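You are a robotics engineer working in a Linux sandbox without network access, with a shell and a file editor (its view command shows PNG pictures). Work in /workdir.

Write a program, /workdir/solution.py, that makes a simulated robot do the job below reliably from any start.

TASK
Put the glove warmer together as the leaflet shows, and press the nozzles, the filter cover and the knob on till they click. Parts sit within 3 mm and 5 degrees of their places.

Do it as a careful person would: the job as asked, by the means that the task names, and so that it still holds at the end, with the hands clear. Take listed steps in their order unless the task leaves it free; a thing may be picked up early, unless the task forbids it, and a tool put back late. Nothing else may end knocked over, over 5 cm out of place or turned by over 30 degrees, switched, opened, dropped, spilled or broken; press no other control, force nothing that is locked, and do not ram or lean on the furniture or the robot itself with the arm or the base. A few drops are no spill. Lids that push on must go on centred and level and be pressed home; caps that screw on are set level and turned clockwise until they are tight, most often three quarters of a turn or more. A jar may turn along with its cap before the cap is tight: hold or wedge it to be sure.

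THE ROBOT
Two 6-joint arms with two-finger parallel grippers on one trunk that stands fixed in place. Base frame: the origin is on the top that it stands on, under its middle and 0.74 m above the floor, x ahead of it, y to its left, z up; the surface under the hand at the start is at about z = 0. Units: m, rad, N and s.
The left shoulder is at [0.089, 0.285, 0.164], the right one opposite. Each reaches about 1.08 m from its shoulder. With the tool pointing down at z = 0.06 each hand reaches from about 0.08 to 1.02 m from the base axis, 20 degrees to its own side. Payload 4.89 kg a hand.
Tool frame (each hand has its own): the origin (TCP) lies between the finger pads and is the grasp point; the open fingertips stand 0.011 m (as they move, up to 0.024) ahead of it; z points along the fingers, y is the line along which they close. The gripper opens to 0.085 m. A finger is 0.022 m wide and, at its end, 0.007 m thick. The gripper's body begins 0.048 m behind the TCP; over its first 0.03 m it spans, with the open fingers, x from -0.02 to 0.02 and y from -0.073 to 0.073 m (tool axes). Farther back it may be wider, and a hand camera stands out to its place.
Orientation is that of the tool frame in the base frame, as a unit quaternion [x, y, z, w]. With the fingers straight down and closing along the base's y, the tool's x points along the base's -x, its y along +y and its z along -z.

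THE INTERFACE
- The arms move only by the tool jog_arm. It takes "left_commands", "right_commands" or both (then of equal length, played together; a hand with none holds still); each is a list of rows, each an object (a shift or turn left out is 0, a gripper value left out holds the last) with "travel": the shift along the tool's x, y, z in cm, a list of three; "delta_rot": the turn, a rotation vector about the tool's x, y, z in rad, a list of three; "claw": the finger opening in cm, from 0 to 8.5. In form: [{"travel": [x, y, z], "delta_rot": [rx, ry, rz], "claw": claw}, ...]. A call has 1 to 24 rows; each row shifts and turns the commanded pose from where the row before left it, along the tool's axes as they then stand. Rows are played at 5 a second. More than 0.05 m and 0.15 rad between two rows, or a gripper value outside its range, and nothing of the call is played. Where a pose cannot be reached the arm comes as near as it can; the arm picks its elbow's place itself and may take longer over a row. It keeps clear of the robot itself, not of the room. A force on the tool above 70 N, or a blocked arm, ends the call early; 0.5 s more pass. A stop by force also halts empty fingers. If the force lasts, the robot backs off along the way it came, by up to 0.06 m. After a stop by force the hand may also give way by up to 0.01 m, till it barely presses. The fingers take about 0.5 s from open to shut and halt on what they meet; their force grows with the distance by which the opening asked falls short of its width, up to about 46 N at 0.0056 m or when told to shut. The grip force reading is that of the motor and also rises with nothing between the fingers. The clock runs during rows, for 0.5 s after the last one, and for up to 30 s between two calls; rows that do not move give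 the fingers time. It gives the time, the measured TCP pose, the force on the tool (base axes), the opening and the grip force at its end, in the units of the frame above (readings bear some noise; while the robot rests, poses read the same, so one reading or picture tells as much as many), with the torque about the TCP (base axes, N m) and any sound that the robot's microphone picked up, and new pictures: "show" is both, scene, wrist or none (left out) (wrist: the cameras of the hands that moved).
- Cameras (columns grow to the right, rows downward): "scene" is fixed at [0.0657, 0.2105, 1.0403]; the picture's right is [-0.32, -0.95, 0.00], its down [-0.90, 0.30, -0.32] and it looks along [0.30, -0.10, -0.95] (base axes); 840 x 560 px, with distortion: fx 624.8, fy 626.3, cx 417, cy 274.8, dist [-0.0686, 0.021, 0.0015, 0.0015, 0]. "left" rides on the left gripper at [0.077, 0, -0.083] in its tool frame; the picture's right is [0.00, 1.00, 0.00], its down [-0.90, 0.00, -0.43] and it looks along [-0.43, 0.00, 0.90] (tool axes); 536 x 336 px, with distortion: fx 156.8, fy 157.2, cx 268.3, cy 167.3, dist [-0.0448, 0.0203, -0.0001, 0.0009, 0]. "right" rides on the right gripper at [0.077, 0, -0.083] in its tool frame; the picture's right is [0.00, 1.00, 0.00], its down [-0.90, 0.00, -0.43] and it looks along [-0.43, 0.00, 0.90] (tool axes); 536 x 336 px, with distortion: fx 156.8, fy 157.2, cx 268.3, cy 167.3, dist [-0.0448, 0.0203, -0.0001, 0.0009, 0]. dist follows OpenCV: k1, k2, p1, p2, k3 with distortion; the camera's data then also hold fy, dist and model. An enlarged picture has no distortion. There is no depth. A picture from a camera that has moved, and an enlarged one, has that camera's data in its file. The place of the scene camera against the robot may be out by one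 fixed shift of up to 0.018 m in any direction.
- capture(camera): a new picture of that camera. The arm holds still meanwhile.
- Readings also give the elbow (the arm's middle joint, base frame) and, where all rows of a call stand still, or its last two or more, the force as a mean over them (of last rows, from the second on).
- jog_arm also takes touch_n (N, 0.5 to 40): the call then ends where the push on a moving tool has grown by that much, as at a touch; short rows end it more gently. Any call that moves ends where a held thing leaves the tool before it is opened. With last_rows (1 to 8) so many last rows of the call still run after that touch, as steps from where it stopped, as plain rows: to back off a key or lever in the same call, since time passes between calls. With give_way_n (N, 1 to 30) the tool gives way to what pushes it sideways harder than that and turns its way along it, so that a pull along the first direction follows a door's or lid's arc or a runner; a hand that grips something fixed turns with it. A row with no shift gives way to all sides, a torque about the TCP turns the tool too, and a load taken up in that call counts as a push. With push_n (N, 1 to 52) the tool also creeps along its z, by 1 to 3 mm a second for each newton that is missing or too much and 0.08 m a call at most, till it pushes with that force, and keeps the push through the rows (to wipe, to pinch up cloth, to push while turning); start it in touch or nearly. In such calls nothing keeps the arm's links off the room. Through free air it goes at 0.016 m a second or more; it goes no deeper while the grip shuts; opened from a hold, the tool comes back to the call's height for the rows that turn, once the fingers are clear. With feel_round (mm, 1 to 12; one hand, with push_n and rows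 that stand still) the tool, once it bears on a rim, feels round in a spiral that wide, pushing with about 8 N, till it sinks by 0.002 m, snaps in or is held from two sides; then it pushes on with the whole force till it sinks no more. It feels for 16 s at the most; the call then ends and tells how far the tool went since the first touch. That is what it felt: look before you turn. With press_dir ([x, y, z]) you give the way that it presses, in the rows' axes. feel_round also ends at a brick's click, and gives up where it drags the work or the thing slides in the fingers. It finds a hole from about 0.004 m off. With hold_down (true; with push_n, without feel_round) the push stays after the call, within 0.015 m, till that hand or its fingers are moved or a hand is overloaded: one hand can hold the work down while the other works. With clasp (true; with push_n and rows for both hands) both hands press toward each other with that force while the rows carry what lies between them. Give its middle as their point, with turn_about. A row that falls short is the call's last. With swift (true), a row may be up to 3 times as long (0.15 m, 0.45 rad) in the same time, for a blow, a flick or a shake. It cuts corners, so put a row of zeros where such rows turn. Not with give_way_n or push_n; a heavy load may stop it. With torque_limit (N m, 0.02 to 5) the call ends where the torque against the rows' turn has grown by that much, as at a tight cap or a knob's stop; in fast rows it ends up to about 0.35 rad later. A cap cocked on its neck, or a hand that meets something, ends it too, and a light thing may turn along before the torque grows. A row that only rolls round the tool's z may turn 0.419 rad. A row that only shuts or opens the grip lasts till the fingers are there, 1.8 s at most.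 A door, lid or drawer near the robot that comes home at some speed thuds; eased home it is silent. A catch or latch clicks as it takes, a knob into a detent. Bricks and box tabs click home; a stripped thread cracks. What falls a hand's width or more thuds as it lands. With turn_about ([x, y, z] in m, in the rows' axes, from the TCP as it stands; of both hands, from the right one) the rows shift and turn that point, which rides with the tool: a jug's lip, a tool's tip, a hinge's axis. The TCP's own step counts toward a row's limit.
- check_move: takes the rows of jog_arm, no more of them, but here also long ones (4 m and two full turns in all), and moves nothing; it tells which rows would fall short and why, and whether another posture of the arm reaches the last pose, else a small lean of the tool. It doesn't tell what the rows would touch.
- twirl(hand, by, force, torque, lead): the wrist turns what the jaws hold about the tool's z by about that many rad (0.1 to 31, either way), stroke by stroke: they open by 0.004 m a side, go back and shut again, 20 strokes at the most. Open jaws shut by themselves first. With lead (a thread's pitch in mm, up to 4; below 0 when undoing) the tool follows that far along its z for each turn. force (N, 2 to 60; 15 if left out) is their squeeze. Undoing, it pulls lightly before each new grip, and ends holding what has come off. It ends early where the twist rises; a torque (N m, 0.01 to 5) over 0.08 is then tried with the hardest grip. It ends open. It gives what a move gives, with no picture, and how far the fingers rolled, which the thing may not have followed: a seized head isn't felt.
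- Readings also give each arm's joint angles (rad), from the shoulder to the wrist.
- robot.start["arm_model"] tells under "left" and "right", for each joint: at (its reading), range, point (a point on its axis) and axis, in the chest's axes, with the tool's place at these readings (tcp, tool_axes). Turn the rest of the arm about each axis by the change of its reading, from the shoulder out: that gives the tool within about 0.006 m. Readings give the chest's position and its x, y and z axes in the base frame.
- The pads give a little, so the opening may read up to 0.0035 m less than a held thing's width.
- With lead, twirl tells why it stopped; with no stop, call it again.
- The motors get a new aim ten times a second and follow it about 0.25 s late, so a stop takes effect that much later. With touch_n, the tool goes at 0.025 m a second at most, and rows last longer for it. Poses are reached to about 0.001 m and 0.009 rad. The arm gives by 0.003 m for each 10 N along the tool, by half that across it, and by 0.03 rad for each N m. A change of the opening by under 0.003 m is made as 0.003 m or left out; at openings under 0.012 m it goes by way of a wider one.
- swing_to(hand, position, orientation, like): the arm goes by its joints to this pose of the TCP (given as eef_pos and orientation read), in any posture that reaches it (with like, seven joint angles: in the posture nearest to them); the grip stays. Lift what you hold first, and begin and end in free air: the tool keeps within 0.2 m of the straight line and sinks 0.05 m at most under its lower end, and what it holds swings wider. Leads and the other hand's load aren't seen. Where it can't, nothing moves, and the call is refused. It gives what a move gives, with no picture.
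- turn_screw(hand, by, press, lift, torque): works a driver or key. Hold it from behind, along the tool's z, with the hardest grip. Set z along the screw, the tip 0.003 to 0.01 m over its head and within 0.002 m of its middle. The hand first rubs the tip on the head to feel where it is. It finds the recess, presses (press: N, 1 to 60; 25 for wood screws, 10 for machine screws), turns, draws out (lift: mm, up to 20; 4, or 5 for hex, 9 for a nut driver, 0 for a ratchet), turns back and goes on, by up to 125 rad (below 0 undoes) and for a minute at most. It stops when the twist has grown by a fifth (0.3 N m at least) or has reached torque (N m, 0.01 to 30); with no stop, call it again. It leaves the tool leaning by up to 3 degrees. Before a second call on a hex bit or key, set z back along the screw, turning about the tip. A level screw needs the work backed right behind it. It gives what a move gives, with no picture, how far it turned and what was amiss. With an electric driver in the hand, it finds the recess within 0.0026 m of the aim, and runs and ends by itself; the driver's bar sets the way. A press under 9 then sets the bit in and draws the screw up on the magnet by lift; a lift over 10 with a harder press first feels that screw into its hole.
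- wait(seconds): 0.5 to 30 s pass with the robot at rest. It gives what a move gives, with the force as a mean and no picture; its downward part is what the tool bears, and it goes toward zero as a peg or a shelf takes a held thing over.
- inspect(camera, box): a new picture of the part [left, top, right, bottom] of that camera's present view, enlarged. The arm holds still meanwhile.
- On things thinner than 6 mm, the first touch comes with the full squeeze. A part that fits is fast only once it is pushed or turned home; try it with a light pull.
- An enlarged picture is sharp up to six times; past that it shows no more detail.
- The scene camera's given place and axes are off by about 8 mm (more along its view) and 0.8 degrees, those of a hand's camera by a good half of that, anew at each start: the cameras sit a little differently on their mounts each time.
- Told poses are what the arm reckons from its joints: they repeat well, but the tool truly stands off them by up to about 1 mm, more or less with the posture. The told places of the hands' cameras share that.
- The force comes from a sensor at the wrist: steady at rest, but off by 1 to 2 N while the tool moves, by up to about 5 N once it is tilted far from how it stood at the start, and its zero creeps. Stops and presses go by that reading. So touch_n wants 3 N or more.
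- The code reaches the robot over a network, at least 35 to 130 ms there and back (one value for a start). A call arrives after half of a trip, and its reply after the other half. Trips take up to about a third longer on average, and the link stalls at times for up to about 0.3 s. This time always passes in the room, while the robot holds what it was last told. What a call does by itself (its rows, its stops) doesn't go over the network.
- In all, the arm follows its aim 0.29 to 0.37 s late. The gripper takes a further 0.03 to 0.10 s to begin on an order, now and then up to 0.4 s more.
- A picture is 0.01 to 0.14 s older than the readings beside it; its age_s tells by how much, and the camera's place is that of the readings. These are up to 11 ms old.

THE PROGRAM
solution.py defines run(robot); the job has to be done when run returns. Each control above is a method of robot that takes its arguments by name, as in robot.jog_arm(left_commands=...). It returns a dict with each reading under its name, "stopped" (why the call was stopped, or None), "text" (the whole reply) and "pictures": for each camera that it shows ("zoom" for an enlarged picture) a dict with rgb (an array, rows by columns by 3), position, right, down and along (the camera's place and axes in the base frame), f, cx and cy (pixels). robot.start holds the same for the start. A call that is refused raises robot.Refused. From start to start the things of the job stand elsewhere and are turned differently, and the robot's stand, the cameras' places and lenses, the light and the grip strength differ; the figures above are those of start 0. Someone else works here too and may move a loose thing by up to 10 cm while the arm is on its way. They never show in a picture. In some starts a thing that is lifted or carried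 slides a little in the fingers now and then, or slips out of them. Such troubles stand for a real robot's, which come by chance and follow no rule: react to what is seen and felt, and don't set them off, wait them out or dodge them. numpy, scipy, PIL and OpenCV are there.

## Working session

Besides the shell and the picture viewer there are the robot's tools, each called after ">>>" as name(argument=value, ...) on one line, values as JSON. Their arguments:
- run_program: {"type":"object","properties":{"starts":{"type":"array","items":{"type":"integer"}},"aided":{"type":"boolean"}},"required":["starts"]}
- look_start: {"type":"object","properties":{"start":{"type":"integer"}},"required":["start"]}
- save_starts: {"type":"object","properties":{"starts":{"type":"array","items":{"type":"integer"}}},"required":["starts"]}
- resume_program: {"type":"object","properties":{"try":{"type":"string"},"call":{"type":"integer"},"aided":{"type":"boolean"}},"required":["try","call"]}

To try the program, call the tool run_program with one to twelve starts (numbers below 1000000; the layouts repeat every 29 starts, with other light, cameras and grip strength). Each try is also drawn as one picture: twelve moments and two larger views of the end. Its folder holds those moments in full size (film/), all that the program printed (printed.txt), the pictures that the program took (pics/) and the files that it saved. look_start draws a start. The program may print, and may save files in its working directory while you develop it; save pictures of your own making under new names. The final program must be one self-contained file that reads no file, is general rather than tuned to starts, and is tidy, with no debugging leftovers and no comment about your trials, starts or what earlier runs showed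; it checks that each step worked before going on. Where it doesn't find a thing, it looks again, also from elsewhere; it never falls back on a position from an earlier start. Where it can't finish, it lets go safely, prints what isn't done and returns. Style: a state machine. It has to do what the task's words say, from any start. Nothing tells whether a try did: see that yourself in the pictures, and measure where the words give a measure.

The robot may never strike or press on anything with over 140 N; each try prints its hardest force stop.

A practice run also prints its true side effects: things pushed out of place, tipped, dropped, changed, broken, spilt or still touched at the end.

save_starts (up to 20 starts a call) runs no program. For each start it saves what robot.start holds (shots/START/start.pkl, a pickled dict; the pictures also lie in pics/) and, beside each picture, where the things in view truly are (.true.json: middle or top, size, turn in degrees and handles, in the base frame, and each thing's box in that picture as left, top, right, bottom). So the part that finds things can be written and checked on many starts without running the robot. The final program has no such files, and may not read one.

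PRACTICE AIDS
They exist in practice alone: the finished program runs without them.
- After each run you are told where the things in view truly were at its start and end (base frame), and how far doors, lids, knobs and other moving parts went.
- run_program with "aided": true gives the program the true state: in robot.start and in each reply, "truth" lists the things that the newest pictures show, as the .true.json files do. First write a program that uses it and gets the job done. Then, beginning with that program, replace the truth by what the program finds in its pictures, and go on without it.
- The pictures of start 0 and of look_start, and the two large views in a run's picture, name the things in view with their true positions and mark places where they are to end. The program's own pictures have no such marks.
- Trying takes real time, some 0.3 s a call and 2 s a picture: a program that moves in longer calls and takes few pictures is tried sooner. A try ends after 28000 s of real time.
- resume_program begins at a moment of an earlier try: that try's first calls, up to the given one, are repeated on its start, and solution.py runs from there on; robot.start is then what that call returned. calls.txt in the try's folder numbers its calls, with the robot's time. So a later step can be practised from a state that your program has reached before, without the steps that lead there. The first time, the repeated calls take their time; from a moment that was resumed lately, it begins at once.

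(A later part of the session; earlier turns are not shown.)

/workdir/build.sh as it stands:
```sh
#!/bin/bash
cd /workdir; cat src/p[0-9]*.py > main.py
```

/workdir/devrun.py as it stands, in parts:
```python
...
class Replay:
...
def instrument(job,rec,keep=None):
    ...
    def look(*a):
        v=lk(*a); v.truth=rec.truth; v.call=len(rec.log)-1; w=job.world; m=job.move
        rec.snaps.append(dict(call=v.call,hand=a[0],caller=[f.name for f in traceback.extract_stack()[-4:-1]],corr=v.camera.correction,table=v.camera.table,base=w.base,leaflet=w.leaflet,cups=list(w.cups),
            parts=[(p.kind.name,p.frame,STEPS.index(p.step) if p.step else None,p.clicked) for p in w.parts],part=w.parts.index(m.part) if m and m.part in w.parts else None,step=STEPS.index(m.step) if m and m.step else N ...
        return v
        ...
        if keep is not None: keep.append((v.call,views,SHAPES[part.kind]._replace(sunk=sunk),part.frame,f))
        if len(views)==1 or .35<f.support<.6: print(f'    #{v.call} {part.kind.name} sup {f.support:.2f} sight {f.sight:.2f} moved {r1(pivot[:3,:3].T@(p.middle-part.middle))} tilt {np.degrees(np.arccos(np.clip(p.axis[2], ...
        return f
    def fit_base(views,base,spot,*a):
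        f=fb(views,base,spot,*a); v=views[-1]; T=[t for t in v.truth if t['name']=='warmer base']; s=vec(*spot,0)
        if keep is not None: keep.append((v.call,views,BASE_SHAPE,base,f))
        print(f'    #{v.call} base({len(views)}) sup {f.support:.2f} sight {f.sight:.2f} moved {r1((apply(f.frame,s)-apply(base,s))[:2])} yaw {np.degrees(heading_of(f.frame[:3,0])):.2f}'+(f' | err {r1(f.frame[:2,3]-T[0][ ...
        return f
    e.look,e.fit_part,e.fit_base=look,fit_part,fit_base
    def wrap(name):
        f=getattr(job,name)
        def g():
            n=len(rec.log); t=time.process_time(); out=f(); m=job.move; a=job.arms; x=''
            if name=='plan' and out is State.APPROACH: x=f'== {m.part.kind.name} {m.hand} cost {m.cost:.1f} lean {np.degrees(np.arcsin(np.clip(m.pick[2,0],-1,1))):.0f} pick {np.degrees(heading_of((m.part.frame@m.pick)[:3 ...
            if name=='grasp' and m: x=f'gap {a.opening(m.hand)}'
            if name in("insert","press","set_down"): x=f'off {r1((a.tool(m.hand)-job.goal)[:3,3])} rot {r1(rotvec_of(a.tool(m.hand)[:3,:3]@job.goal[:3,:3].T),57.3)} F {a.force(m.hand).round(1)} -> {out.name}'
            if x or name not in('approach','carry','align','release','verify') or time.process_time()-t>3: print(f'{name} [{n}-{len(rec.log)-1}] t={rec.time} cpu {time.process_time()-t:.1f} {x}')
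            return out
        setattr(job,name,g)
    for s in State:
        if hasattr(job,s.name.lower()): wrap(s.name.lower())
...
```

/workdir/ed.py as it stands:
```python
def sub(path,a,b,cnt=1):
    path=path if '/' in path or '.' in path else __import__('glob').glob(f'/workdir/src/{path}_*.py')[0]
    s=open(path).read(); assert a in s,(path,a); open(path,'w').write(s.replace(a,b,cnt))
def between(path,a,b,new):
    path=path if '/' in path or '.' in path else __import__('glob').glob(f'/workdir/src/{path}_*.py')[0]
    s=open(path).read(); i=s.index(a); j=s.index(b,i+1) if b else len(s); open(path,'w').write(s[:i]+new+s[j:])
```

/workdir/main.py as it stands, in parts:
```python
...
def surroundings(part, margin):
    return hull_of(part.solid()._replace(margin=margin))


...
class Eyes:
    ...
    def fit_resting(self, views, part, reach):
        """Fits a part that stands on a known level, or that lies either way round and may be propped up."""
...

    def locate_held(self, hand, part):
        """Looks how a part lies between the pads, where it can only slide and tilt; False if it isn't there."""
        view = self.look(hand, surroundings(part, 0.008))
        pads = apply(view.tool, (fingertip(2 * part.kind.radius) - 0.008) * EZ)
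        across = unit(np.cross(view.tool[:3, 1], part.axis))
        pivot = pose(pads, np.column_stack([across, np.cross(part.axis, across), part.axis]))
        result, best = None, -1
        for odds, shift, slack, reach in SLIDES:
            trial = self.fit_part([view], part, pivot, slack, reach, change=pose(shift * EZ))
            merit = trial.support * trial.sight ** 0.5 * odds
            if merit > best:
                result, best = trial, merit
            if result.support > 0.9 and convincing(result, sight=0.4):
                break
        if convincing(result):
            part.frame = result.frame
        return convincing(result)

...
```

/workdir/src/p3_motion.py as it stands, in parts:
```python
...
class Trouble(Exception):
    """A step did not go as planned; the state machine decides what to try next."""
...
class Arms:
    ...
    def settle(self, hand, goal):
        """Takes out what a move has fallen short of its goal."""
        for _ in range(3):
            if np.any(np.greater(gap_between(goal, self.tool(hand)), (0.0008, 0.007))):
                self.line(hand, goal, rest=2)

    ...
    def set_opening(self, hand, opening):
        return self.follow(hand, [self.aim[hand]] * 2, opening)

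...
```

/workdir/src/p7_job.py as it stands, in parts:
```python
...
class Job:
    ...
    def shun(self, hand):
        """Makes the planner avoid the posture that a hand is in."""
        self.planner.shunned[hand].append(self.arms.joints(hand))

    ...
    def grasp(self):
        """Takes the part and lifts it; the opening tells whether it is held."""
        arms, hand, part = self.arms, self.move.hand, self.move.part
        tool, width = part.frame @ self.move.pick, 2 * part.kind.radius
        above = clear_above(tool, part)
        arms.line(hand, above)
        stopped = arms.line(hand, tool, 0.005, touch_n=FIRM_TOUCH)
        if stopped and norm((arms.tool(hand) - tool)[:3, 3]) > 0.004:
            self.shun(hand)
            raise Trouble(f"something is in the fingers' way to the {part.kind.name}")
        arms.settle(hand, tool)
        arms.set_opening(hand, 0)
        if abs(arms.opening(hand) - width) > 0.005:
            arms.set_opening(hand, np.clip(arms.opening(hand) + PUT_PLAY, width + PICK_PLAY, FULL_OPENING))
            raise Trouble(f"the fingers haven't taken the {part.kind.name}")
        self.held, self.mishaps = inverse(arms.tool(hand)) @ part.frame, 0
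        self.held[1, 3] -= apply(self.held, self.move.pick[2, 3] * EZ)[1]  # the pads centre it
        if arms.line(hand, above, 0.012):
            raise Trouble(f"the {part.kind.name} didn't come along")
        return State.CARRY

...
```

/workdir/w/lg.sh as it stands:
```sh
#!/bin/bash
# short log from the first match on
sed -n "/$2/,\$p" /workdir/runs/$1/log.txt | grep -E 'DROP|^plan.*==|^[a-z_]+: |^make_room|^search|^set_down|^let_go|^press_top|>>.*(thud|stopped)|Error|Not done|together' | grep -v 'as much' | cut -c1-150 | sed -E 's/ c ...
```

>>> run_program(starts=[53,54,55,57,68,70,72,73,74,76], aided=true)

```text
start 53: the program ran to its end; ended at 628 s after 448 calls; force stops 0; side effects: none; picture: runs/029_start53/film.png
truly, at the start (base frame, m): warmer base middle [0.24, 0.144, 0.04], turned -79.0 degrees; short tube middle [0.207, 0.38, 0.056], turned -91.0 degrees; long tube middle [0.405, 0.377, 0.083], turned -91.0 degrees; long tube middle [0.339, 0.378, 0.083], turned -91.0 degrees; short tube middle [0.273, 0.379, 0.056], turned -91.0 degrees; air filter middle [0.235, 0.527, 0.014], turned -113.0 degrees; drip tray middle [0.415, -0.024, 0.01], turned -72.0 degrees; nozzle middle [0.28, -0.152, 0.024], turned -95.0 degrees; nozzle middle [0.137, -0.056, 0.03], turned -75.0 degrees; nozzle middle [0.208, -0.077, 0.03], turned -125.0 degrees; nozzle middle [0.305, -0.083, 0.024], turned -81.0 degrees; filter cover middle [0.366, 0.527, 0.01], turned -81.0 degrees; timer knob middle [0.394, -0.148, 0.01], turned -98.0 degrees; leaflet middle [0.59, 0.109, 0.133], turned -88.0 degrees; tube holder middle [0.306, 0.378, 0.011], turned -91.0 degrees; leaflet middle [0.851, 0.15, 0.133], turned 90.0 degrees
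truly, at the end (base frame, m): warmer base middle [0.241, 0.144, 0.04], turned -79.0 degrees; short tube middle [0.26, 0.262, 0.105], turned -49.0 degrees; long tube middle [0.289, 0.116, 0.132], turned -139.0 degrees; long tube middle [0.275, 0.189, 0.132], turned -138.0 degrees; short tube middle [0.303, 0.043, 0.105], turned -142.0 degrees; drip tray middle [0.206, 0.13, 0.065], turned -79.0 degrees; nozzle middle [0.259, 0.262, 0.164], turned 26.0 degrees; nozzle middle [0.289, 0.117, 0.225], turned -72.0 degrees; nozzle middle [0.274, 0.189, 0.226], turned -84.0 degrees; nozzle middle [0.303, 0.043, 0.164], turned -69.0 degrees; filter cover middle [0.186, 0.236, 0.079], turned -146.0 degrees; timer knob middle [0.226, 0.032, 0.067], turned -101.0 degrees
approach: the orange nozzle has been moved
The glove warmer is put together.

start 54: the program ran to its end; ended at 747 s after 495 calls; force stops 0; side effects: none; picture: runs/029_start54/film.png
truly, at the start (base frame, m): warmer base middle [0.245, 0.146, 0.04], turned -99.0 degrees; short tube middle [0.232, 0.361, 0.056], turned -82.0 degrees; long tube middle [0.428, 0.389, 0.083], turned -82.0 degrees; long tube middle [0.363, 0.38, 0.083], turned -82.0 degrees; short tube middle [0.297, 0.371, 0.056], turned -82.0 degrees; air filter middle [0.197, 0.513, 0.014], turned -92.0 degrees; drip tray middle [0.454, 0.038, 0.01], turned -66.0 degrees; nozzle middle [0.218, -0.092, 0.03], turned -73.0 degrees; nozzle middle [0.402, -0.119, 0.03], turned -99.0 degrees; nozzle middle [0.413, -0.055, 0.024], turned -93.0 degrees; filter cover middle [0.378, 0.491, 0.01], turned -74.0 degrees; timer knob middle [0.294, -0.227, 0.01], turned -75.0 degrees; leaflet middle [0.619, 0.117,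 0.133], turned -90.0 degrees; leaflet middle [0.851, 0.15, 0.133], turned 90.0 degrees; tube holder middle [0.33, 0.375, 0.011], turned -82.0 degrees
truly, at the end (base frame, m): warmer base middle [0.245, 0.146, 0.04], turned -99.0 degrees; short tube middle [0.303, 0.249, 0.105], turned -61.0 degrees; long tube middle [0.28, 0.103, 0.132], turned -136.0 degrees; long tube middle [0.292, 0.176, 0.132], turned -130.0 degrees; short tube middle [0.268, 0.029, 0.105], turned -152.0 degrees; drip tray middle [0.207, 0.143, 0.065], turned -99.0 degrees; nozzle middle [0.269, 0.03, 0.165], turned -49.0 degrees; nozzle middle [0.291, 0.177, 0.225], turned -42.0 degrees; nozzle middle [0.28, 0.103, 0.225], turned -77.0 degrees; nozzle middle [0.304, 0.25, 0.164], turned -63.0 degrees; filter cover middle [0.225, 0.25, 0.079], turned -134.0 degrees; timer knob middle [0.192, 0.045, 0.067], turned -28.0 degrees
carry: stopped in row 7 (right hand): the held thing left the tool; the commanded pose is now the measured one
The glove warmer is put together.

start 55: the program ran to its end; ended at 811 s after 533 calls; force stops 0; side effects: none; picture: runs/029_start55/film.png
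truly, at the start (base frame, m): warmer base middle [0.275, 0.158, 0.04], turned -83.0 degrees; short tube middle [0.221, 0.392, 0.056], turned -93.0 degrees; long tube middle [0.419, 0.384, 0.083], turned -93.0 degrees; long tube middle [0.353, 0.387, 0.083], turned -93.0 degrees; short tube middle [0.287, 0.389, 0.056], turned -93.0 degrees; air filter middle [0.253, 0.518, 0.014], turned -110.0 degrees; drip tray middle [0.425, -0.075, 0.01], turned -61.0 degrees; nozzle middle [0.135, -0.025, 0.024], turned -63.0 degrees; nozzle middle [0.25, -0.082, 0.03], turned -114.0 degrees; nozzle middle [0.325, -0.164, 0.03], turned -63.0 degrees; nozzle middle [0.342, -0.099, 0.024], turned -81.0 degrees; filter cover middle [0.379, 0.506, 0.01], turned -84.0 degrees; timer knob middle [0.412, -0.18, 0.01], turned -58.0 degrees; leaflet middle [0.597, 0.228, 0.133], turned -92.0 degrees; leaflet middle [0.851, 0.15, 0.133], turned 90.0 degrees
truly, at the end (base frame, m): warmer base middle [0.274, 0.158, 0.04], turned -83.0 degrees; short tube middle [0.303, 0.273, 0.105], turned -36.0 degrees; long tube middle [0.32, 0.126, 0.132], turned -136.0 degrees; long tube middle [0.311, 0.199, 0.132], turned -127.0 degrees; short tube middle [0.328, 0.053, 0.105], turned -154.0 degrees; drip tray middle [0.239, 0.147, 0.065], turned 97.0 degrees; nozzle middle [0.328, 0.053, 0.164], turned -76.0 degrees; nozzle middle [0.311, 0.199, 0.225], turned -77.0 degrees; nozzle middle [0.32, 0.126, 0.225], turned -46.0 degrees; nozzle middle [0.303, 0.273, 0.164], turned -34.0 degrees; filter cover middle [0.227, 0.253, 0.079], turned -137.0 degrees; timer knob middle [0.251, 0.046, 0.067], turned -21.0 degrees; leaflet middle [0.597, 0.228, 0.133], turned -92.0 degrees
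align: the drip tray can't be made out between the fingers
align: the drip tray can't be made out between the fingers
align: the drip tray can't be made out between the fingers
align: the drip tray can't be made out between the fingers
verify: the drip tray isn't where it was put
The glove warmer is put together.

start 57: the program ran to its end; ended at 680 s after 460 calls; force stops 0; side effects: none; picture: runs/029_start57/film.png
truly, at the start (base frame, m): warmer base middle [0.285, 0.156, 0.04], turned -93.0 degrees; short tube middle [0.178, 0.371, 0.056], turned -84.0 degrees; long tube middle [0.375, 0.393, 0.083], turned -84.0 degrees; long tube middle [0.309, 0.385, 0.083], turned -84.0 degrees; short tube middle [0.244, 0.378, 0.056], turned -84.0 degrees; air filter middle [0.256, 0.512, 0.014], turned -76.0 degrees; drip tray middle [0.405, -0.086, 0.01], turned -81.0 degrees; nozzle middle [0.165, -0.049, 0.024], turned -60.0 degrees; nozzle middle [0.246, -0.058, 0.03], turned -100.0 degrees; nozzle middle [0.321, -0.131, 0.03], turned -100.0 degrees; nozzle middle [0.332, -0.058, 0.024], turned -81.0 degrees; filter cover middle [0.463, 0.47, 0.01], turned -98.0 degrees; timer knob middle [0.405, -0.174, 0.01], turned -99.0 degrees; leaflet middle [0.581, 0.137, 0.133], turned -84.0 degrees; tube holder middle [0.277, 0.382, 0.011], turned -84.0 degrees
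truly, at the end (base frame, m): warmer base middle [0.285, 0.156, 0.04], turned -93.0 degrees; short tube middle [0.333, 0.265, 0.105], turned -34.0 degrees; long tube middle [0.325, 0.117, 0.132], turned -128.0 degrees; long tube middle [0.328, 0.191, 0.132], turned -126.0 degrees; short tube middle [0.32, 0.043, 0.105], turned -146.0 degrees; drip tray middle [0.249, 0.151, 0.065], turned -93.0 degrees; nozzle middle [0.333, 0.265, 0.164], turned -3.0 degrees; nozzle middle [0.328, 0.191, 0.225], turned -62.0 degrees; nozzle middle [0.325, 0.117, 0.226], turned -83.0 degrees; nozzle middle [0.32, 0.043, 0.164], turned -74.0 degrees; filter cover middle [0.254, 0.258, 0.079], turned -131.0 degrees; timer knob middle [0.244, 0.05, 0.067], turned -59.0 degrees
The glove warmer is put together.

start 68: the program ran to its end; ended at 710 s after 454 calls; force stops 0; side effects: none; picture: runs/029_start68/film.png
truly, at the start (base frame, m): warmer base middle [0.283, 0.126, 0.04], turned -90.0 degrees; short tube middle [0.204, 0.335, 0.056], turned -81.0 degrees; long tube middle [0.399, 0.367, 0.083], turned -81.0 degrees; long tube middle [0.334, 0.356, 0.083], turned -81.0 degrees; short tube middle [0.269, 0.346, 0.056], turned -81.0 degrees; air filter middle [0.225, 0.469, 0.014], turned -75.0 degrees; drip tray middle [0.412, -0.07, 0.01], turned -79.0 degrees; nozzle middle [0.113, -0.101, 0.024], turned -53.0 degrees; nozzle middle [0.107, 0.006, 0.03], turned -74.0 degrees; nozzle middle [0.315, -0.193, 0.03], turned -91.0 degrees; nozzle middle [0.332, -0.086, 0.024], turned -110.0 degrees; filter cover middle [0.458, 0.494, 0.01], turned -65.0 degrees; timer knob middle [0.416, -0.174, 0.01], turned -113.0 degrees; leaflet middle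 [0.578, 0.212, 0.133], turned -95.0 degrees; tube holder middle [0.301, 0.351, 0.011], turned -81.0 degrees; leaflet middle [0.851, 0.15, 0.133], turned 90.0 degrees
truly, at the end (base frame, m): warmer base middle [0.283, 0.126, 0.04], turned -90.0 degrees; short tube middle [0.326, 0.237, 0.105], turned -20.0 degrees; long tube middle [0.325, 0.088, 0.132], turned -131.0 degrees; long tube middle [0.324, 0.163, 0.132], turned -121.0 degrees; short tube middle [0.324, 0.015, 0.105], turned -131.0 degrees; air filter middle [0.249, 0.226, 0.069], turned -176.0 degrees; drip tray middle [0.247, 0.118, 0.065], turned -90.0 degrees; nozzle middle [0.326, 0.237, 0.164], turned -53.0 degrees; nozzle middle [0.324, 0.088, 0.225], turned -145.0 degrees; nozzle middle [0.324, 0.163, 0.225], turned -62.0 degrees; nozzle middle [0.324, 0.015, 0.164], turned -101.0 degrees; filter cover middle [0.248, 0.226, 0.079], turned -115.0 degrees; timer knob middle [0.247, 0.018, 0.067], turned -73.0 degrees; leaflet middle [0.578, 0.212, 0.133], turned -95.0 degrees
approach: the orange nozzle has been moved
The glove warmer is put together.

start 70: the program ran to its end; ended at 664 s after 467 calls; force stops 0; side effects: none; picture: runs/029_start70/film.png
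truly, at the start (base frame, m): warmer base middle [0.269, 0.145, 0.04], turned -88.0 degrees; short tube middle [0.21, 0.36, 0.056], turned -90.0 degrees; long tube middle [0.408, 0.359, 0.083], turned -90.0 degrees; long tube middle [0.342, 0.36, 0.083], turned -90.0 degrees; short tube middle [0.276, 0.36, 0.056], turned -90.0 degrees; air filter middle [0.33, 0.49, 0.014], turned -92.0 degrees; drip tray middle [0.432, -0.011, 0.01], turned -78.0 degrees; nozzle middle [0.22, -0.149, 0.024], turned -105.0 degrees; nozzle middle [0.198, -0.061, 0.03], turned -78.0 degrees; nozzle middle [0.406, -0.12, 0.03], turned -77.0 degrees; nozzle middle [0.339, -0.096, 0.024], turned -71.0 degrees; filter cover middle [0.406, 0.503, 0.01], turned -104.0 degrees; timer knob middle [0.392, -0.225, 0.01], turned -80.0 degrees; leaflet middle [0.595, 0.224, 0.133], turned -89.0 degrees; tube holder middle [0.309, 0.36, 0.011], turned -90.0 degrees
truly, at the end (base frame, m): warmer base middle [0.269, 0.145, 0.04], turned -88.0 degrees; short tube middle [0.307, 0.258, 0.105], turned -17.0 degrees; long tube middle [0.312, 0.11, 0.132], turned -129.0 degrees; long tube middle [0.309, 0.184, 0.132], turned -128.0 degrees; short tube middle [0.314, 0.036, 0.105], turned -147.0 degrees; air filter middle [0.231, 0.244, 0.069], turned -180.0 degrees; drip tray middle [0.234, 0.136, 0.065], turned -88.0 degrees; nozzle middle [0.314, 0.036, 0.164], turned -74.0 degrees; nozzle middle [0.309, 0.184, 0.225], turned -36.0 degrees; nozzle middle [0.312, 0.11, 0.225], turned -47.0 degrees; nozzle middle [0.307, 0.258, 0.165], turned -19.0 degrees; filter cover middle [0.23, 0.244, 0.079], turned -152.0 degrees; timer knob middle [0.237, 0.036, 0.067], turned -38.0 degrees; leaflet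 middle [0.595, 0.224, 0.133], turned -89.0 degrees
grasp: the fingers haven't taken the drip tray
approach: the drip tray has been moved
The glove warmer is put together.

start 72: the program ran to its end; ended at 665 s after 462 calls; force stops 0; side effects: none; picture: runs/029_start72/film.png
truly, at the start (base frame, m): warmer base middle [0.334, 0.149, 0.04], turned -88.0 degrees; short tube middle [0.211, 0.374, 0.056], turned -86.0 degrees; long tube middle [0.408, 0.386, 0.083], turned -86.0 degrees; long tube middle [0.342, 0.382, 0.083], turned -86.0 degrees; short tube middle [0.276, 0.378, 0.056], turned -86.0 degrees; air filter middle [0.354, 0.502, 0.014], turned -114.0 degrees; drip tray middle [0.42, -0.079, 0.01], turned -112.0 degrees; nozzle middle [0.131, -0.084, 0.024], turned -62.0 degrees; nozzle middle [0.203, -0.078, 0.03], turned -68.0 degrees; nozzle middle [0.313, -0.196, 0.03], turned -102.0 degrees; nozzle middle [0.198, 0.016, 0.024], turned -76.0 degrees; filter cover middle [0.477, 0.476, 0.01], turned -118.0 degrees; timer knob middle [0.306, -0.077, 0.01], turned -92.0 degrees; leaflet middle [0.611, 0.169, 0.133], turned -87.0 degrees; tube holder middle [0.309, 0.38, 0.011], turned -86.0 degrees
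truly, at the end (base frame, m): warmer base middle [0.334, 0.149, 0.04], turned -88.0 degrees; short tube middle [0.37, 0.262, 0.105], turned 117.0 degrees; long tube middle [0.377, 0.113, 0.132], turned -125.0 degrees; long tube middle [0.374, 0.187, 0.132], turned -123.0 degrees; short tube middle [0.379, 0.039, 0.105], turned -145.0 degrees; air filter middle [0.295, 0.247, 0.069], turned -171.0 degrees; drip tray middle [0.298, 0.139, 0.065], turned -88.0 degrees; nozzle middle [0.379, 0.039, 0.164], turned -30.0 degrees; nozzle middle [0.374, 0.187, 0.225], turned -65.0 degrees; nozzle middle [0.376, 0.113, 0.226], turned -70.0 degrees; nozzle middle [0.37, 0.262, 0.164], turned -74.0 degrees; filter cover middle [0.294, 0.247, 0.079], turned -146.0 degrees; timer knob middle [0.302, 0.04, 0.067], turned -79.0 degrees; leaflet middle [0.611, 0.169, 0.133], turned -87.0 degrees
The glove warmer is put together.

start 73: the program ran to its end; ended at 700 s after 470 calls; force stops 0; side effects: none; picture: runs/029_start73/film.png
truly, at the start (base frame, m): warmer base middle [0.251, 0.139, 0.04], turned -97.0 degrees; short tube middle [0.187, 0.374, 0.056], turned -86.0 degrees; long tube middle [0.385, 0.389, 0.083], turned -86.0 degrees; long tube middle [0.319, 0.384, 0.083], turned -86.0 degrees; short tube middle [0.253, 0.379, 0.056], turned -86.0 degrees; air filter middle [0.274, 0.527, 0.014], turned -69.0 degrees; drip tray middle [0.411, -0.043, 0.01], turned -93.0 degrees; nozzle middle [0.143, -0.062, 0.024], turned -82.0 degrees; nozzle middle [0.218, -0.087, 0.03], turned -83.0 degrees; nozzle middle [0.307, -0.151, 0.03], turned -55.0 degrees; nozzle middle [0.291, -0.06, 0.024], turned -97.0 degrees; filter cover middle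 [0.355, 0.5, 0.01], turned -97.0 degrees; timer knob middle [0.285, -0.255, 0.01], turned -56.0 degrees; leaflet middle [0.578, 0.04, 0.133], turned -92.0 degrees; leaflet middle [0.851, 0.15, 0.133], turned 90.0 degrees; tube holder middle [0.286, 0.381, 0.011], turned -86.0 degrees
truly, at the end (base frame, m): warmer base middle [0.251, 0.139, 0.04], turned -97.0 degrees; short tube middle [0.306, 0.244, 0.105], turned -42.0 degrees; long tube middle [0.287, 0.098, 0.132], turned -134.0 degrees; long tube middle [0.296, 0.17, 0.132], turned -132.0 degrees; short tube middle [0.279, 0.024, 0.105], turned -123.0 degrees; air filter middle [0.228, 0.242, 0.069], turned -135.0 degrees; drip tray middle [0.214, 0.136, 0.065], turned -97.0 degrees; nozzle middle [0.306, 0.244, 0.165], turned 21.0 degrees; nozzle middle [0.287, 0.098, 0.225], turned -70.0 degrees; nozzle middle [0.296, 0.171, 0.225], turned -22.0 degrees; nozzle middle [0.279, 0.024, 0.164], turned -93.0 degrees; filter cover middle [0.227, 0.242, 0.079], turned -154.0 degrees; timer knob middle [0.203, 0.036, 0.067], turned -3.0 degrees
grasp: the fingers haven't taken the drip tray
approach: the drip tray has been moved
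The glove warmer is put together.

start 74: the program ran to its end; ended at 691 s after 478 calls; force stops 0; side effects: none; picture: runs/029_start74/film.png
truly, at the start (base frame, m): warmer base middle [0.256, 0.147, 0.04], turned -80.0 degrees; short tube middle [0.192, 0.37, 0.056], turned -84.0 degrees; long tube middle [0.389, 0.391, 0.083], turned -84.0 degrees; long tube middle [0.323, 0.384, 0.083], turned -84.0 degrees; short tube middle [0.257, 0.377, 0.056], turned -84.0 degrees; air filter middle [0.27, 0.487, 0.014], turned -111.0 degrees; drip tray middle [0.413, -0.012, 0.01], turned -79.0 degrees; nozzle middle [0.296, -0.197, 0.024], turned -105.0 degrees; nozzle middle [0.252, -0.081, 0.03], turned -67.0 degrees; nozzle middle [0.368, -0.129, 0.03], turned -79.0 degrees; nozzle middle [0.322, -0.061, 0.024], turned -91.0 degrees; filter cover middle [0.365, 0.509, 0.01], turned -83.0 degrees; timer knob middle [0.45, -0.197, 0.01], turned -124.0 degrees; leaflet middle [0.572, 0.256, 0.133], turned -87.0 degrees; tube holder middle [0.29, 0.38, 0.011], turned -84.0 degrees; leaflet middle [0.851, 0.15, 0.133], turned 90.0 degrees
truly, at the end (base frame, m): warmer base middle [0.257, 0.147, 0.04], turned -80.0 degrees; short tube middle [0.279, 0.264, 0.105], turned -5.0 degrees; long tube middle [0.304, 0.118, 0.132], turned -135.0 degrees; long tube middle [0.292, 0.191, 0.132], turned -135.0 degrees; short tube middle [0.316, 0.045, 0.105], turned -113.0 degrees; air filter middle [0.205, 0.239, 0.069], turned 149.0 degrees; drip tray middle [0.222, 0.133, 0.065], turned -80.0 degrees; nozzle middle [0.279, 0.264, 0.164], turned -24.0 degrees; nozzle middle [0.304, 0.118, 0.225], turned -56.0 degrees; nozzle middle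 [0.291, 0.191, 0.225], turned -49.0 degrees; nozzle middle [0.316, 0.045, 0.164], turned -81.0 degrees; filter cover middle [0.205, 0.24, 0.079], turned -143.0 degrees; timer knob middle [0.24, 0.035, 0.067], turned -158.0 degrees; leaflet middle [0.572, 0.256, 0.133], turned -87.0 degrees
grasp: the fingers haven't taken the timer knob
approach: the timer knob has been moved
The glove warmer is put together.

start 76: the program ran to its end; ended at 679 s after 468 calls; force stops 0; side effects: none; picture: runs/029_start76/film.png
truly, at the start (base frame, m): warmer base middle [0.24, 0.148, 0.04], turned -90.0 degrees; short tube middle [0.251, 0.366, 0.056], turned -91.0 degrees; long tube middle [0.449, 0.363, 0.083], turned -91.0 degrees; long tube middle [0.383, 0.364, 0.083], turned -91.0 degrees; short tube middle [0.317, 0.365, 0.056], turned -91.0 degrees; air filter middle [0.168, 0.487, 0.014], turned -92.0 degrees; drip tray middle [0.4, -0.022, 0.01], turned -78.0 degrees; nozzle middle [0.246, -0.185, 0.024], turned -112.0 degrees; nozzle middle [0.257, -0.086, 0.03], turned -123.0 degrees; nozzle middle [0.42, -0.128, 0.03], turned -63.0 degrees; nozzle middle [0.325, -0.057, 0.024], turned -96.0 degrees; filter cover middle [0.34, 0.517, 0.01], turned -98.0 degrees; timer knob middle [0.418, -0.205, 0.01], turned -63.0 degrees; leaflet middle [0.586, 0.053, 0.133], turned -84.0 degrees; tube holder middle [0.35, 0.364, 0.011], turned -91.0 degrees
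truly, at the end (base frame, m): warmer base middle [0.24, 0.148, 0.04], turned -90.0 degrees; short tube middle [0.28, 0.26, 0.105], turned -31.0 degrees; long tube middle [0.282, 0.111, 0.132], turned -142.0 degrees; long tube middle [0.281, 0.186, 0.132], turned -130.0 degrees; short tube middle [0.282, 0.038, 0.105], turned -151.0 degrees; drip tray middle [0.204, 0.141, 0.065], turned -90.0 degrees; nozzle middle [0.282, 0.038, 0.164], turned -92.0 degrees; nozzle middle [0.282, 0.111, 0.225], turned -113.0 degrees; nozzle middle [0.281, 0.186, 0.226], turned -43.0 degrees; nozzle middle [0.28, 0.26, 0.164], turned -46.0 degrees; filter cover middle [0.204, 0.248, 0.079], turned -157.0 degrees; timer knob middle [0.205, 0.04, 0.067], turned -17.0 degrees
The glove warmer is put together.
```

```bash
cd /workdir && sed -n '/== drip tray/,/== long tube/p' runs/029_start55/log.txt | cut -c1-165 | head -90; echo; w/lg.sh 029_start54 'left the tool' 12
```

```text
plan [154-153] t=246.8 cpu 0.4 == drip tray left cost 1.6 lean 30 pick 119 at [ 0.423 -0.074  0.   ] 
    #159 base(1) sup 0.98 sight 0.40 moved -0.6 -1.4 yaw -83.22 | err -0.9 -0.6 yaw -83.0
    #161 drip tray sup 1.00 sight 1.00 moved 1.6 -1.0 0.0 tilt 0.0 | err -0.5 -0.3 0.0 tilt 0
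grasp [162-166] t=273.6 cpu 0.0 gap 0.0496
    #170 base(1) sup 0.95 sight 0.42 moved 0.8 -1.0 yaw -83.24 | err 0.5 -0.2 yaw -83.0
    #172 drip tray sup 0.30 sight 0.46 moved 0.6 -0.3 -0.0 tilt 0.4 | err -4.8 57.2 -0.6 tilt 0
    #172 drip tray sup 0.39 sight 0.49 moved -1.6 -0.8 -4.9 tilt 2.4 | err -5.5 59.3 -5.4 tilt 0
    #172 drip tray sup 0.36 sight 0.47 moved -1.4 -0.9 -3.1 tilt 6.4 | err -5.6 59.1 -3.7 tilt 0
    #172 drip tray sup 0.39 sight 0.47 moved 0.7 -0.7 -4.6 tilt 3.3 | err -5.1 57.1 -5.2 tilt 0
    #172 drip tray sup 0.15 sight 0.78 moved 0.7 1.3 -18.9 tilt 5.2 | err -3.1 57.2 -19.5 tilt 0
    #172 drip tray sup 0.14 sight 1.00 moved -4.5 -0.2 -29.4 tilt 0.3 | err -5.2 62.3 -29.9 tilt 0
    #172 drip tray sup 0.19 sight 0.65 moved -0.0 -0.1 -1.7 tilt 0.8 | err -4.6 57.8 -2.3 tilt 0
align: the drip tray can't be made out between the fingers
recover [173-174] t=282.8 cpu 0.0 
plan [175-174] t=282.8 cpu 0.0 
    #178 base(1) sup 0.96 sight 0.42 moved -0.1 -0.2 yaw -83.20 | err 0.4 -0.4 yaw -83.0
    #180 drip tray sup 0.31 sight 0.47 moved 0.4 -0.3 0.0 tilt 0.4 | err -5.2 57.4 -0.2 tilt 0
    #180 drip tray sup 0.26 sight 0.44 moved 0.4 -0.3 0.3 tilt 0.7 | err -5.2 57.5 0.1 tilt 0
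    #180 drip tray sup 0.28 sight 0.46 moved -0.2 -0.3 0.4 tilt 1.3 | err -5.2 58.0 0.2 tilt 0
    #180 drip tray sup 0.39 sight 0.47 moved 2.0 -0.8 -4.6 tilt 3.7 | err -5.5 55.8 -4.8 tilt 0
    #180 drip tray sup 0.17 sight 0.82 moved -0.0 1.1 -19.3 tilt 4.7 | err -3.9 58.0 -19.5 tilt 0
    #180 drip tray sup 0.14 sight 1.00 moved -2.4 -0.6 -31.2 tilt 2.9 | err -5.9 60.1 -31.4 tilt 0
    #180 drip tray sup 0.22 sight 0.65 moved -7.1 -0.1 -1.1 tilt 1.4 | err -5.9 64.9 -1.3 tilt 0
align: the drip tray can't be made out between the fingers
recover [181-182] t=290.9 cpu 0.0 
plan [183-182] t=290.9 cpu 0.0 
    #186 base(1) sup 0.95 sight 0.42 moved 0.0 -0.0 yaw -83.18 | err 0.4 -0.4 yaw -83.0
    #188 drip tray sup 0.29 sight 0.44 moved 0.7 -0.3 -0.0 tilt 0.5 | err -6.1 57.4 -0.2 tilt 0
    #188 drip tray sup 0.34 sight 0.50 moved -0.2 -1.2 -4.3 tilt 3.4 | err -7.1 58.1 -4.5 tilt 0
    #188 drip tray sup 0.36 sight 0.47 moved -1.3 -0.9 -3.1 tilt 6.1 | err -7.0 59.3 -3.3 tilt 0
    #188 drip tray sup 0.36 sight 0.46 moved 3.3 -0.7 -4.1 tilt 3.7 | err -6.2 54.7 -4.3 tilt 0
    #188 drip tray sup 0.22 sight 0.81 moved 1.1 1.3 -18.5 tilt 5.7 | err -4.5 57.1 -18.8 tilt 0
    #188 drip tray sup 0.16 sight 1.00 moved -2.1 -0.5 -30.5 tilt 1.8 | err -6.8 60.0 -30.7 tilt 0
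    #188 drip tray sup 0.24 sight 0.65 moved -7.0 0.0 -1.1 tilt 1.6 | err -6.8 65.0 -1.4 tilt 0
align: the drip tray can't be made out between the fingers
recover [189-190] t=298.9 cpu 0.0 
plan [191-190] t=298.9 cpu 0.0 
    #194 base(1) sup 0.96 sight 0.42 moved 0.1 0.1 yaw -83.18 | err 0.5 -0.3 yaw -83.0
    #196 drip tray sup 0.29 sight 0.46 moved 0.9 -0.5 -0.0 tilt 0.4 | err -4.8 57.1 0.2 tilt 0
    #196 drip tray sup 0.29 sight 0.44 moved 0.9 -0.6 -0.7 tilt 2.1 | err -4.9 57.0 -0.5 tilt 0
    #196 drip tray sup 0.26 sight 0.44 moved 0.6 -0.5 -0.4 tilt 1.8 | err -4.9 57.4 -0.2 tilt 0
    #196 drip tray sup 0.32 sight 0.51 moved 0.3 -0.6 -6.6 tilt 8.2 | err -5.0 57.6 -6.4 tilt 0
    #196 drip tray sup 0.15 sight 0.72 moved 3.4 0.8 -18.4 tilt 7.2 | err -3.2 54.7 -18.2 tilt 0
    #196 drip tray sup 0.14 sight 1.00 moved -2.1 -1.1 -30.1 tilt 0.2 | err -5.8 59.9 -29.9 tilt 0
    #196 drip tray sup 0.16 sight 0.64 moved -11.8 0.4 3.8 tilt 0.1 | err -5.4 69.8 4.0 tilt 0
align: the drip tray can't be made out between the fingers
recover [197-198] t=307.1 cpu 0.0 
plan [199-198] t=307.1 cpu 0.0 
divert [199-198] t=307.1 cpu 0.0 
    #202 drip tray sup 0.00 sight 0.44 moved 0.0 0.0 0.0 tilt 0.2 | err 57.6 -1.6 -19.7 tilt 23
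    #202 drip tray sup 0.00 sight 0.44 moved 0.0 0.0 0.0 tilt 0.2 | err 57.6 -1.6 -19.7 tilt 23
    #202 drip tray sup 0.00 sight 0.44 moved 0.0 0.0 0.0 tilt 0.2 | err 57.6 -1.6 -19.7 tilt 23
    #202 drip tray sup 0.00 sight 0.72 moved 0.0 0.0 -10.0 tilt 0.2 | err 57.6 -1.7 -29.7 tilt 23
    #202 drip tray sup 0.00 sight 0.85 moved 0.0 0.0 -18.0 tilt 0.2 | err 57.6 -1.7 -37.7 tilt 23
    #202 drip tray sup 0.00 sight 0.96 moved 0.0 -0.0 -26.0 tilt 0.2 | err 57.5 -1.7 -45.7 tilt 23
    #202 drip tray sup 0.00 sight 0.38 moved -0.0 -0.0 10.0 tilt 0.2 | err 57.6 -1.6 -9.7 tilt 23
set_down [203-204] t=320.7 cpu 0.0 off 0.3 -0.5 -0.8 rot -0.0 -0.1 0.1 F [1.3 0.5 1.5] -> RELEASE
    #208 drip tray sup 0.26 sight 1.00 moved -0.6 -2.1 0.0 tilt 0.0 | err 59.4 0.9 -0.0 tilt 0
    #211 drip tray sup 0.25 sight 1.00 moved -0.7 -2.2 0.0 tilt 0.0 | err 59.3 0.8 -0.0 tilt 0
verify: the drip tray isn't where it was put
recover [213-214] t=332.3 cpu 0.0 
plan [215-214] t=332.3 cpu 0.0 
search [215-226] t=349.4 cpu 1.1 
plan [227-226] t=349.4 cpu 0.4 == drip tray right cost 1.7 lean 10 pick -178 at [ 0.399 -0.144  0.   ] 
    #231 base(1) sup 1.00 sight 0.22 moved 0.4 1.1 yaw -83.88 | err 0.9 0.8 yaw -83.0
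    #233 drip tray sup 0.94 sight 0.92 moved 0.6 1.6 0.0 tilt 0.0 | err -0.6 1.0 0.0 tilt 0
grasp [234-238] t=373.2 cpu 0.0 gap 0.05
    #242 base(1) sup 0.93 sight 0.42 moved -0.0 0.6 yaw -83.28 | err 0.5 0.2 yaw -83.0
    #244 drip tray sup 0.94 sight 0.67 moved 0.4 -0.2 -0.2 tilt 0.8 | err -0.4 0.1 0.0 tilt 0
    #249 base(1) sup 0.95 sight 0.42 moved 0.0 0.3 yaw -83.35 | err 0.5 0.5 yaw -83.0
insert [245-249] t=387.6 cpu 0.1 off 0.1 0.6 0.4 rot -0.1 0.1 -0.1 F [0.3 0.1 2.1] -> PRESS
    peak [-1.1, -3.2, 24.2] at 0.2 0.1 -0.8 end 0.2 0.1 -0.8 6 False
press [250-255] t=395.8 cpu 0.0 off 0.5 0.8 -0.2 rot -0.3 0.1 -0.1 F [-0.   0.3  2.2] -> RELEASE
    #259 drip tray sup 0.87 sight 1.00 moved 1.0 1.1 0.0 tilt 0.0 | err 0.7 0.1 -0.0 tilt 0
plan [260-259] t=399.9 cpu 0.2 == long tube left cost 0.3 lean 0 pick -140 at [0.419 0.384 0.006] 

   >> 440 654.0 stopped in row 7 (right hand): the held thing left the tool; the commanded pose is now the measured one thud
carry: stopped in row 7 (right hand): the held thing left the tool; the commanded pose is now the measured one
search [443-453] t=668.6 
plan [454-453] t=668.6 == teal nozzle left cost 3.6 lean -30 pick 106 at [ 0.296 -0.06   0.017] 
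The glove warmer is put together.
```

```bash
cd /workdir && cp -r src w/src_bak5 && python3 - <<'E'
from ed import *
sub('p7','''        arms.settle(hand, tool)
        arms.set_opening(hand, 0)
''','''        arms.settle(hand, tool)
        if not self.eyes.is_still_there(hand, part):
            self.shun(hand)
            raise Trouble(f"the {part.kind.name} isn't between the open fingers")
        arms.set_opening(hand, 0)
''')
sub('p5','''    def locate_held(self, hand, part):''','''    def is_still_there(self, hand, part):
        """False if the camera has the part's place in sight, and doesn't show it there."""
        result = self.fit_resting([self.look(hand, surroundings(part, 0.008))], part, 0.005)
        return result.support > 0.55 or result.sight < 0.3

    def locate_held(self, hand, part):''')
sub('devrun.py','''    e.look,e.fit_part,e.fit_base=look,fit_part,fit_base
''','''    e.look,e.fit_part,e.fit_base=look,fit_part,fit_base
    st=e.is_still_there
    def still(*a): print('    STILL?'); return st(*a)
    e.is_still_there=still
''')
E
./build.sh; sed -n '/def grasp(self)/,/def carry/p' src/p7_job.py
```

```text
    def grasp(self):
        """Takes the part and lifts it; the opening tells whether it is held."""
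        arms, hand, part = self.arms, self.move.hand, self.move.part
        tool, width = part.frame @ self.move.pick, 2 * part.kind.radius
        above = clear_above(tool, part)
        arms.line(hand, above)
        stopped = arms.line(hand, tool, 0.005, touch_n=FIRM_TOUCH)
        if stopped and norm((arms.tool(hand) - tool)[:3, 3]) > 0.004:
            self.shun(hand)
            raise Trouble(f"something is in the fingers' way to the {part.kind.name}")
        arms.settle(hand, tool)
        if not self.eyes.is_still_there(hand, part):
            self.shun(hand)
            raise Trouble(f"the {part.kind.name} isn't between the open fingers")
        arms.set_opening(hand, 0)
        if abs(arms.opening(hand) - width) > 0.005:
            arms.set_opening(hand, np.clip(arms.opening(hand) + PUT_PLAY, width + PICK_PLAY, FULL_OPENING))
            raise Trouble(f"the fingers haven't taken the {part.kind.name}")
        self.held, self.mishaps = inverse(arms.tool(hand)) @ part.frame, 0
        self.held[1, 3] -= apply(self.held, self.move.pick[2, 3] * EZ)[1]  # the pads centre it
        if arms.line(hand, above, 0.012):
            raise Trouble(f"the {part.kind.name} didn't come along")
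        return State.CARRY

    def carry(self):
```

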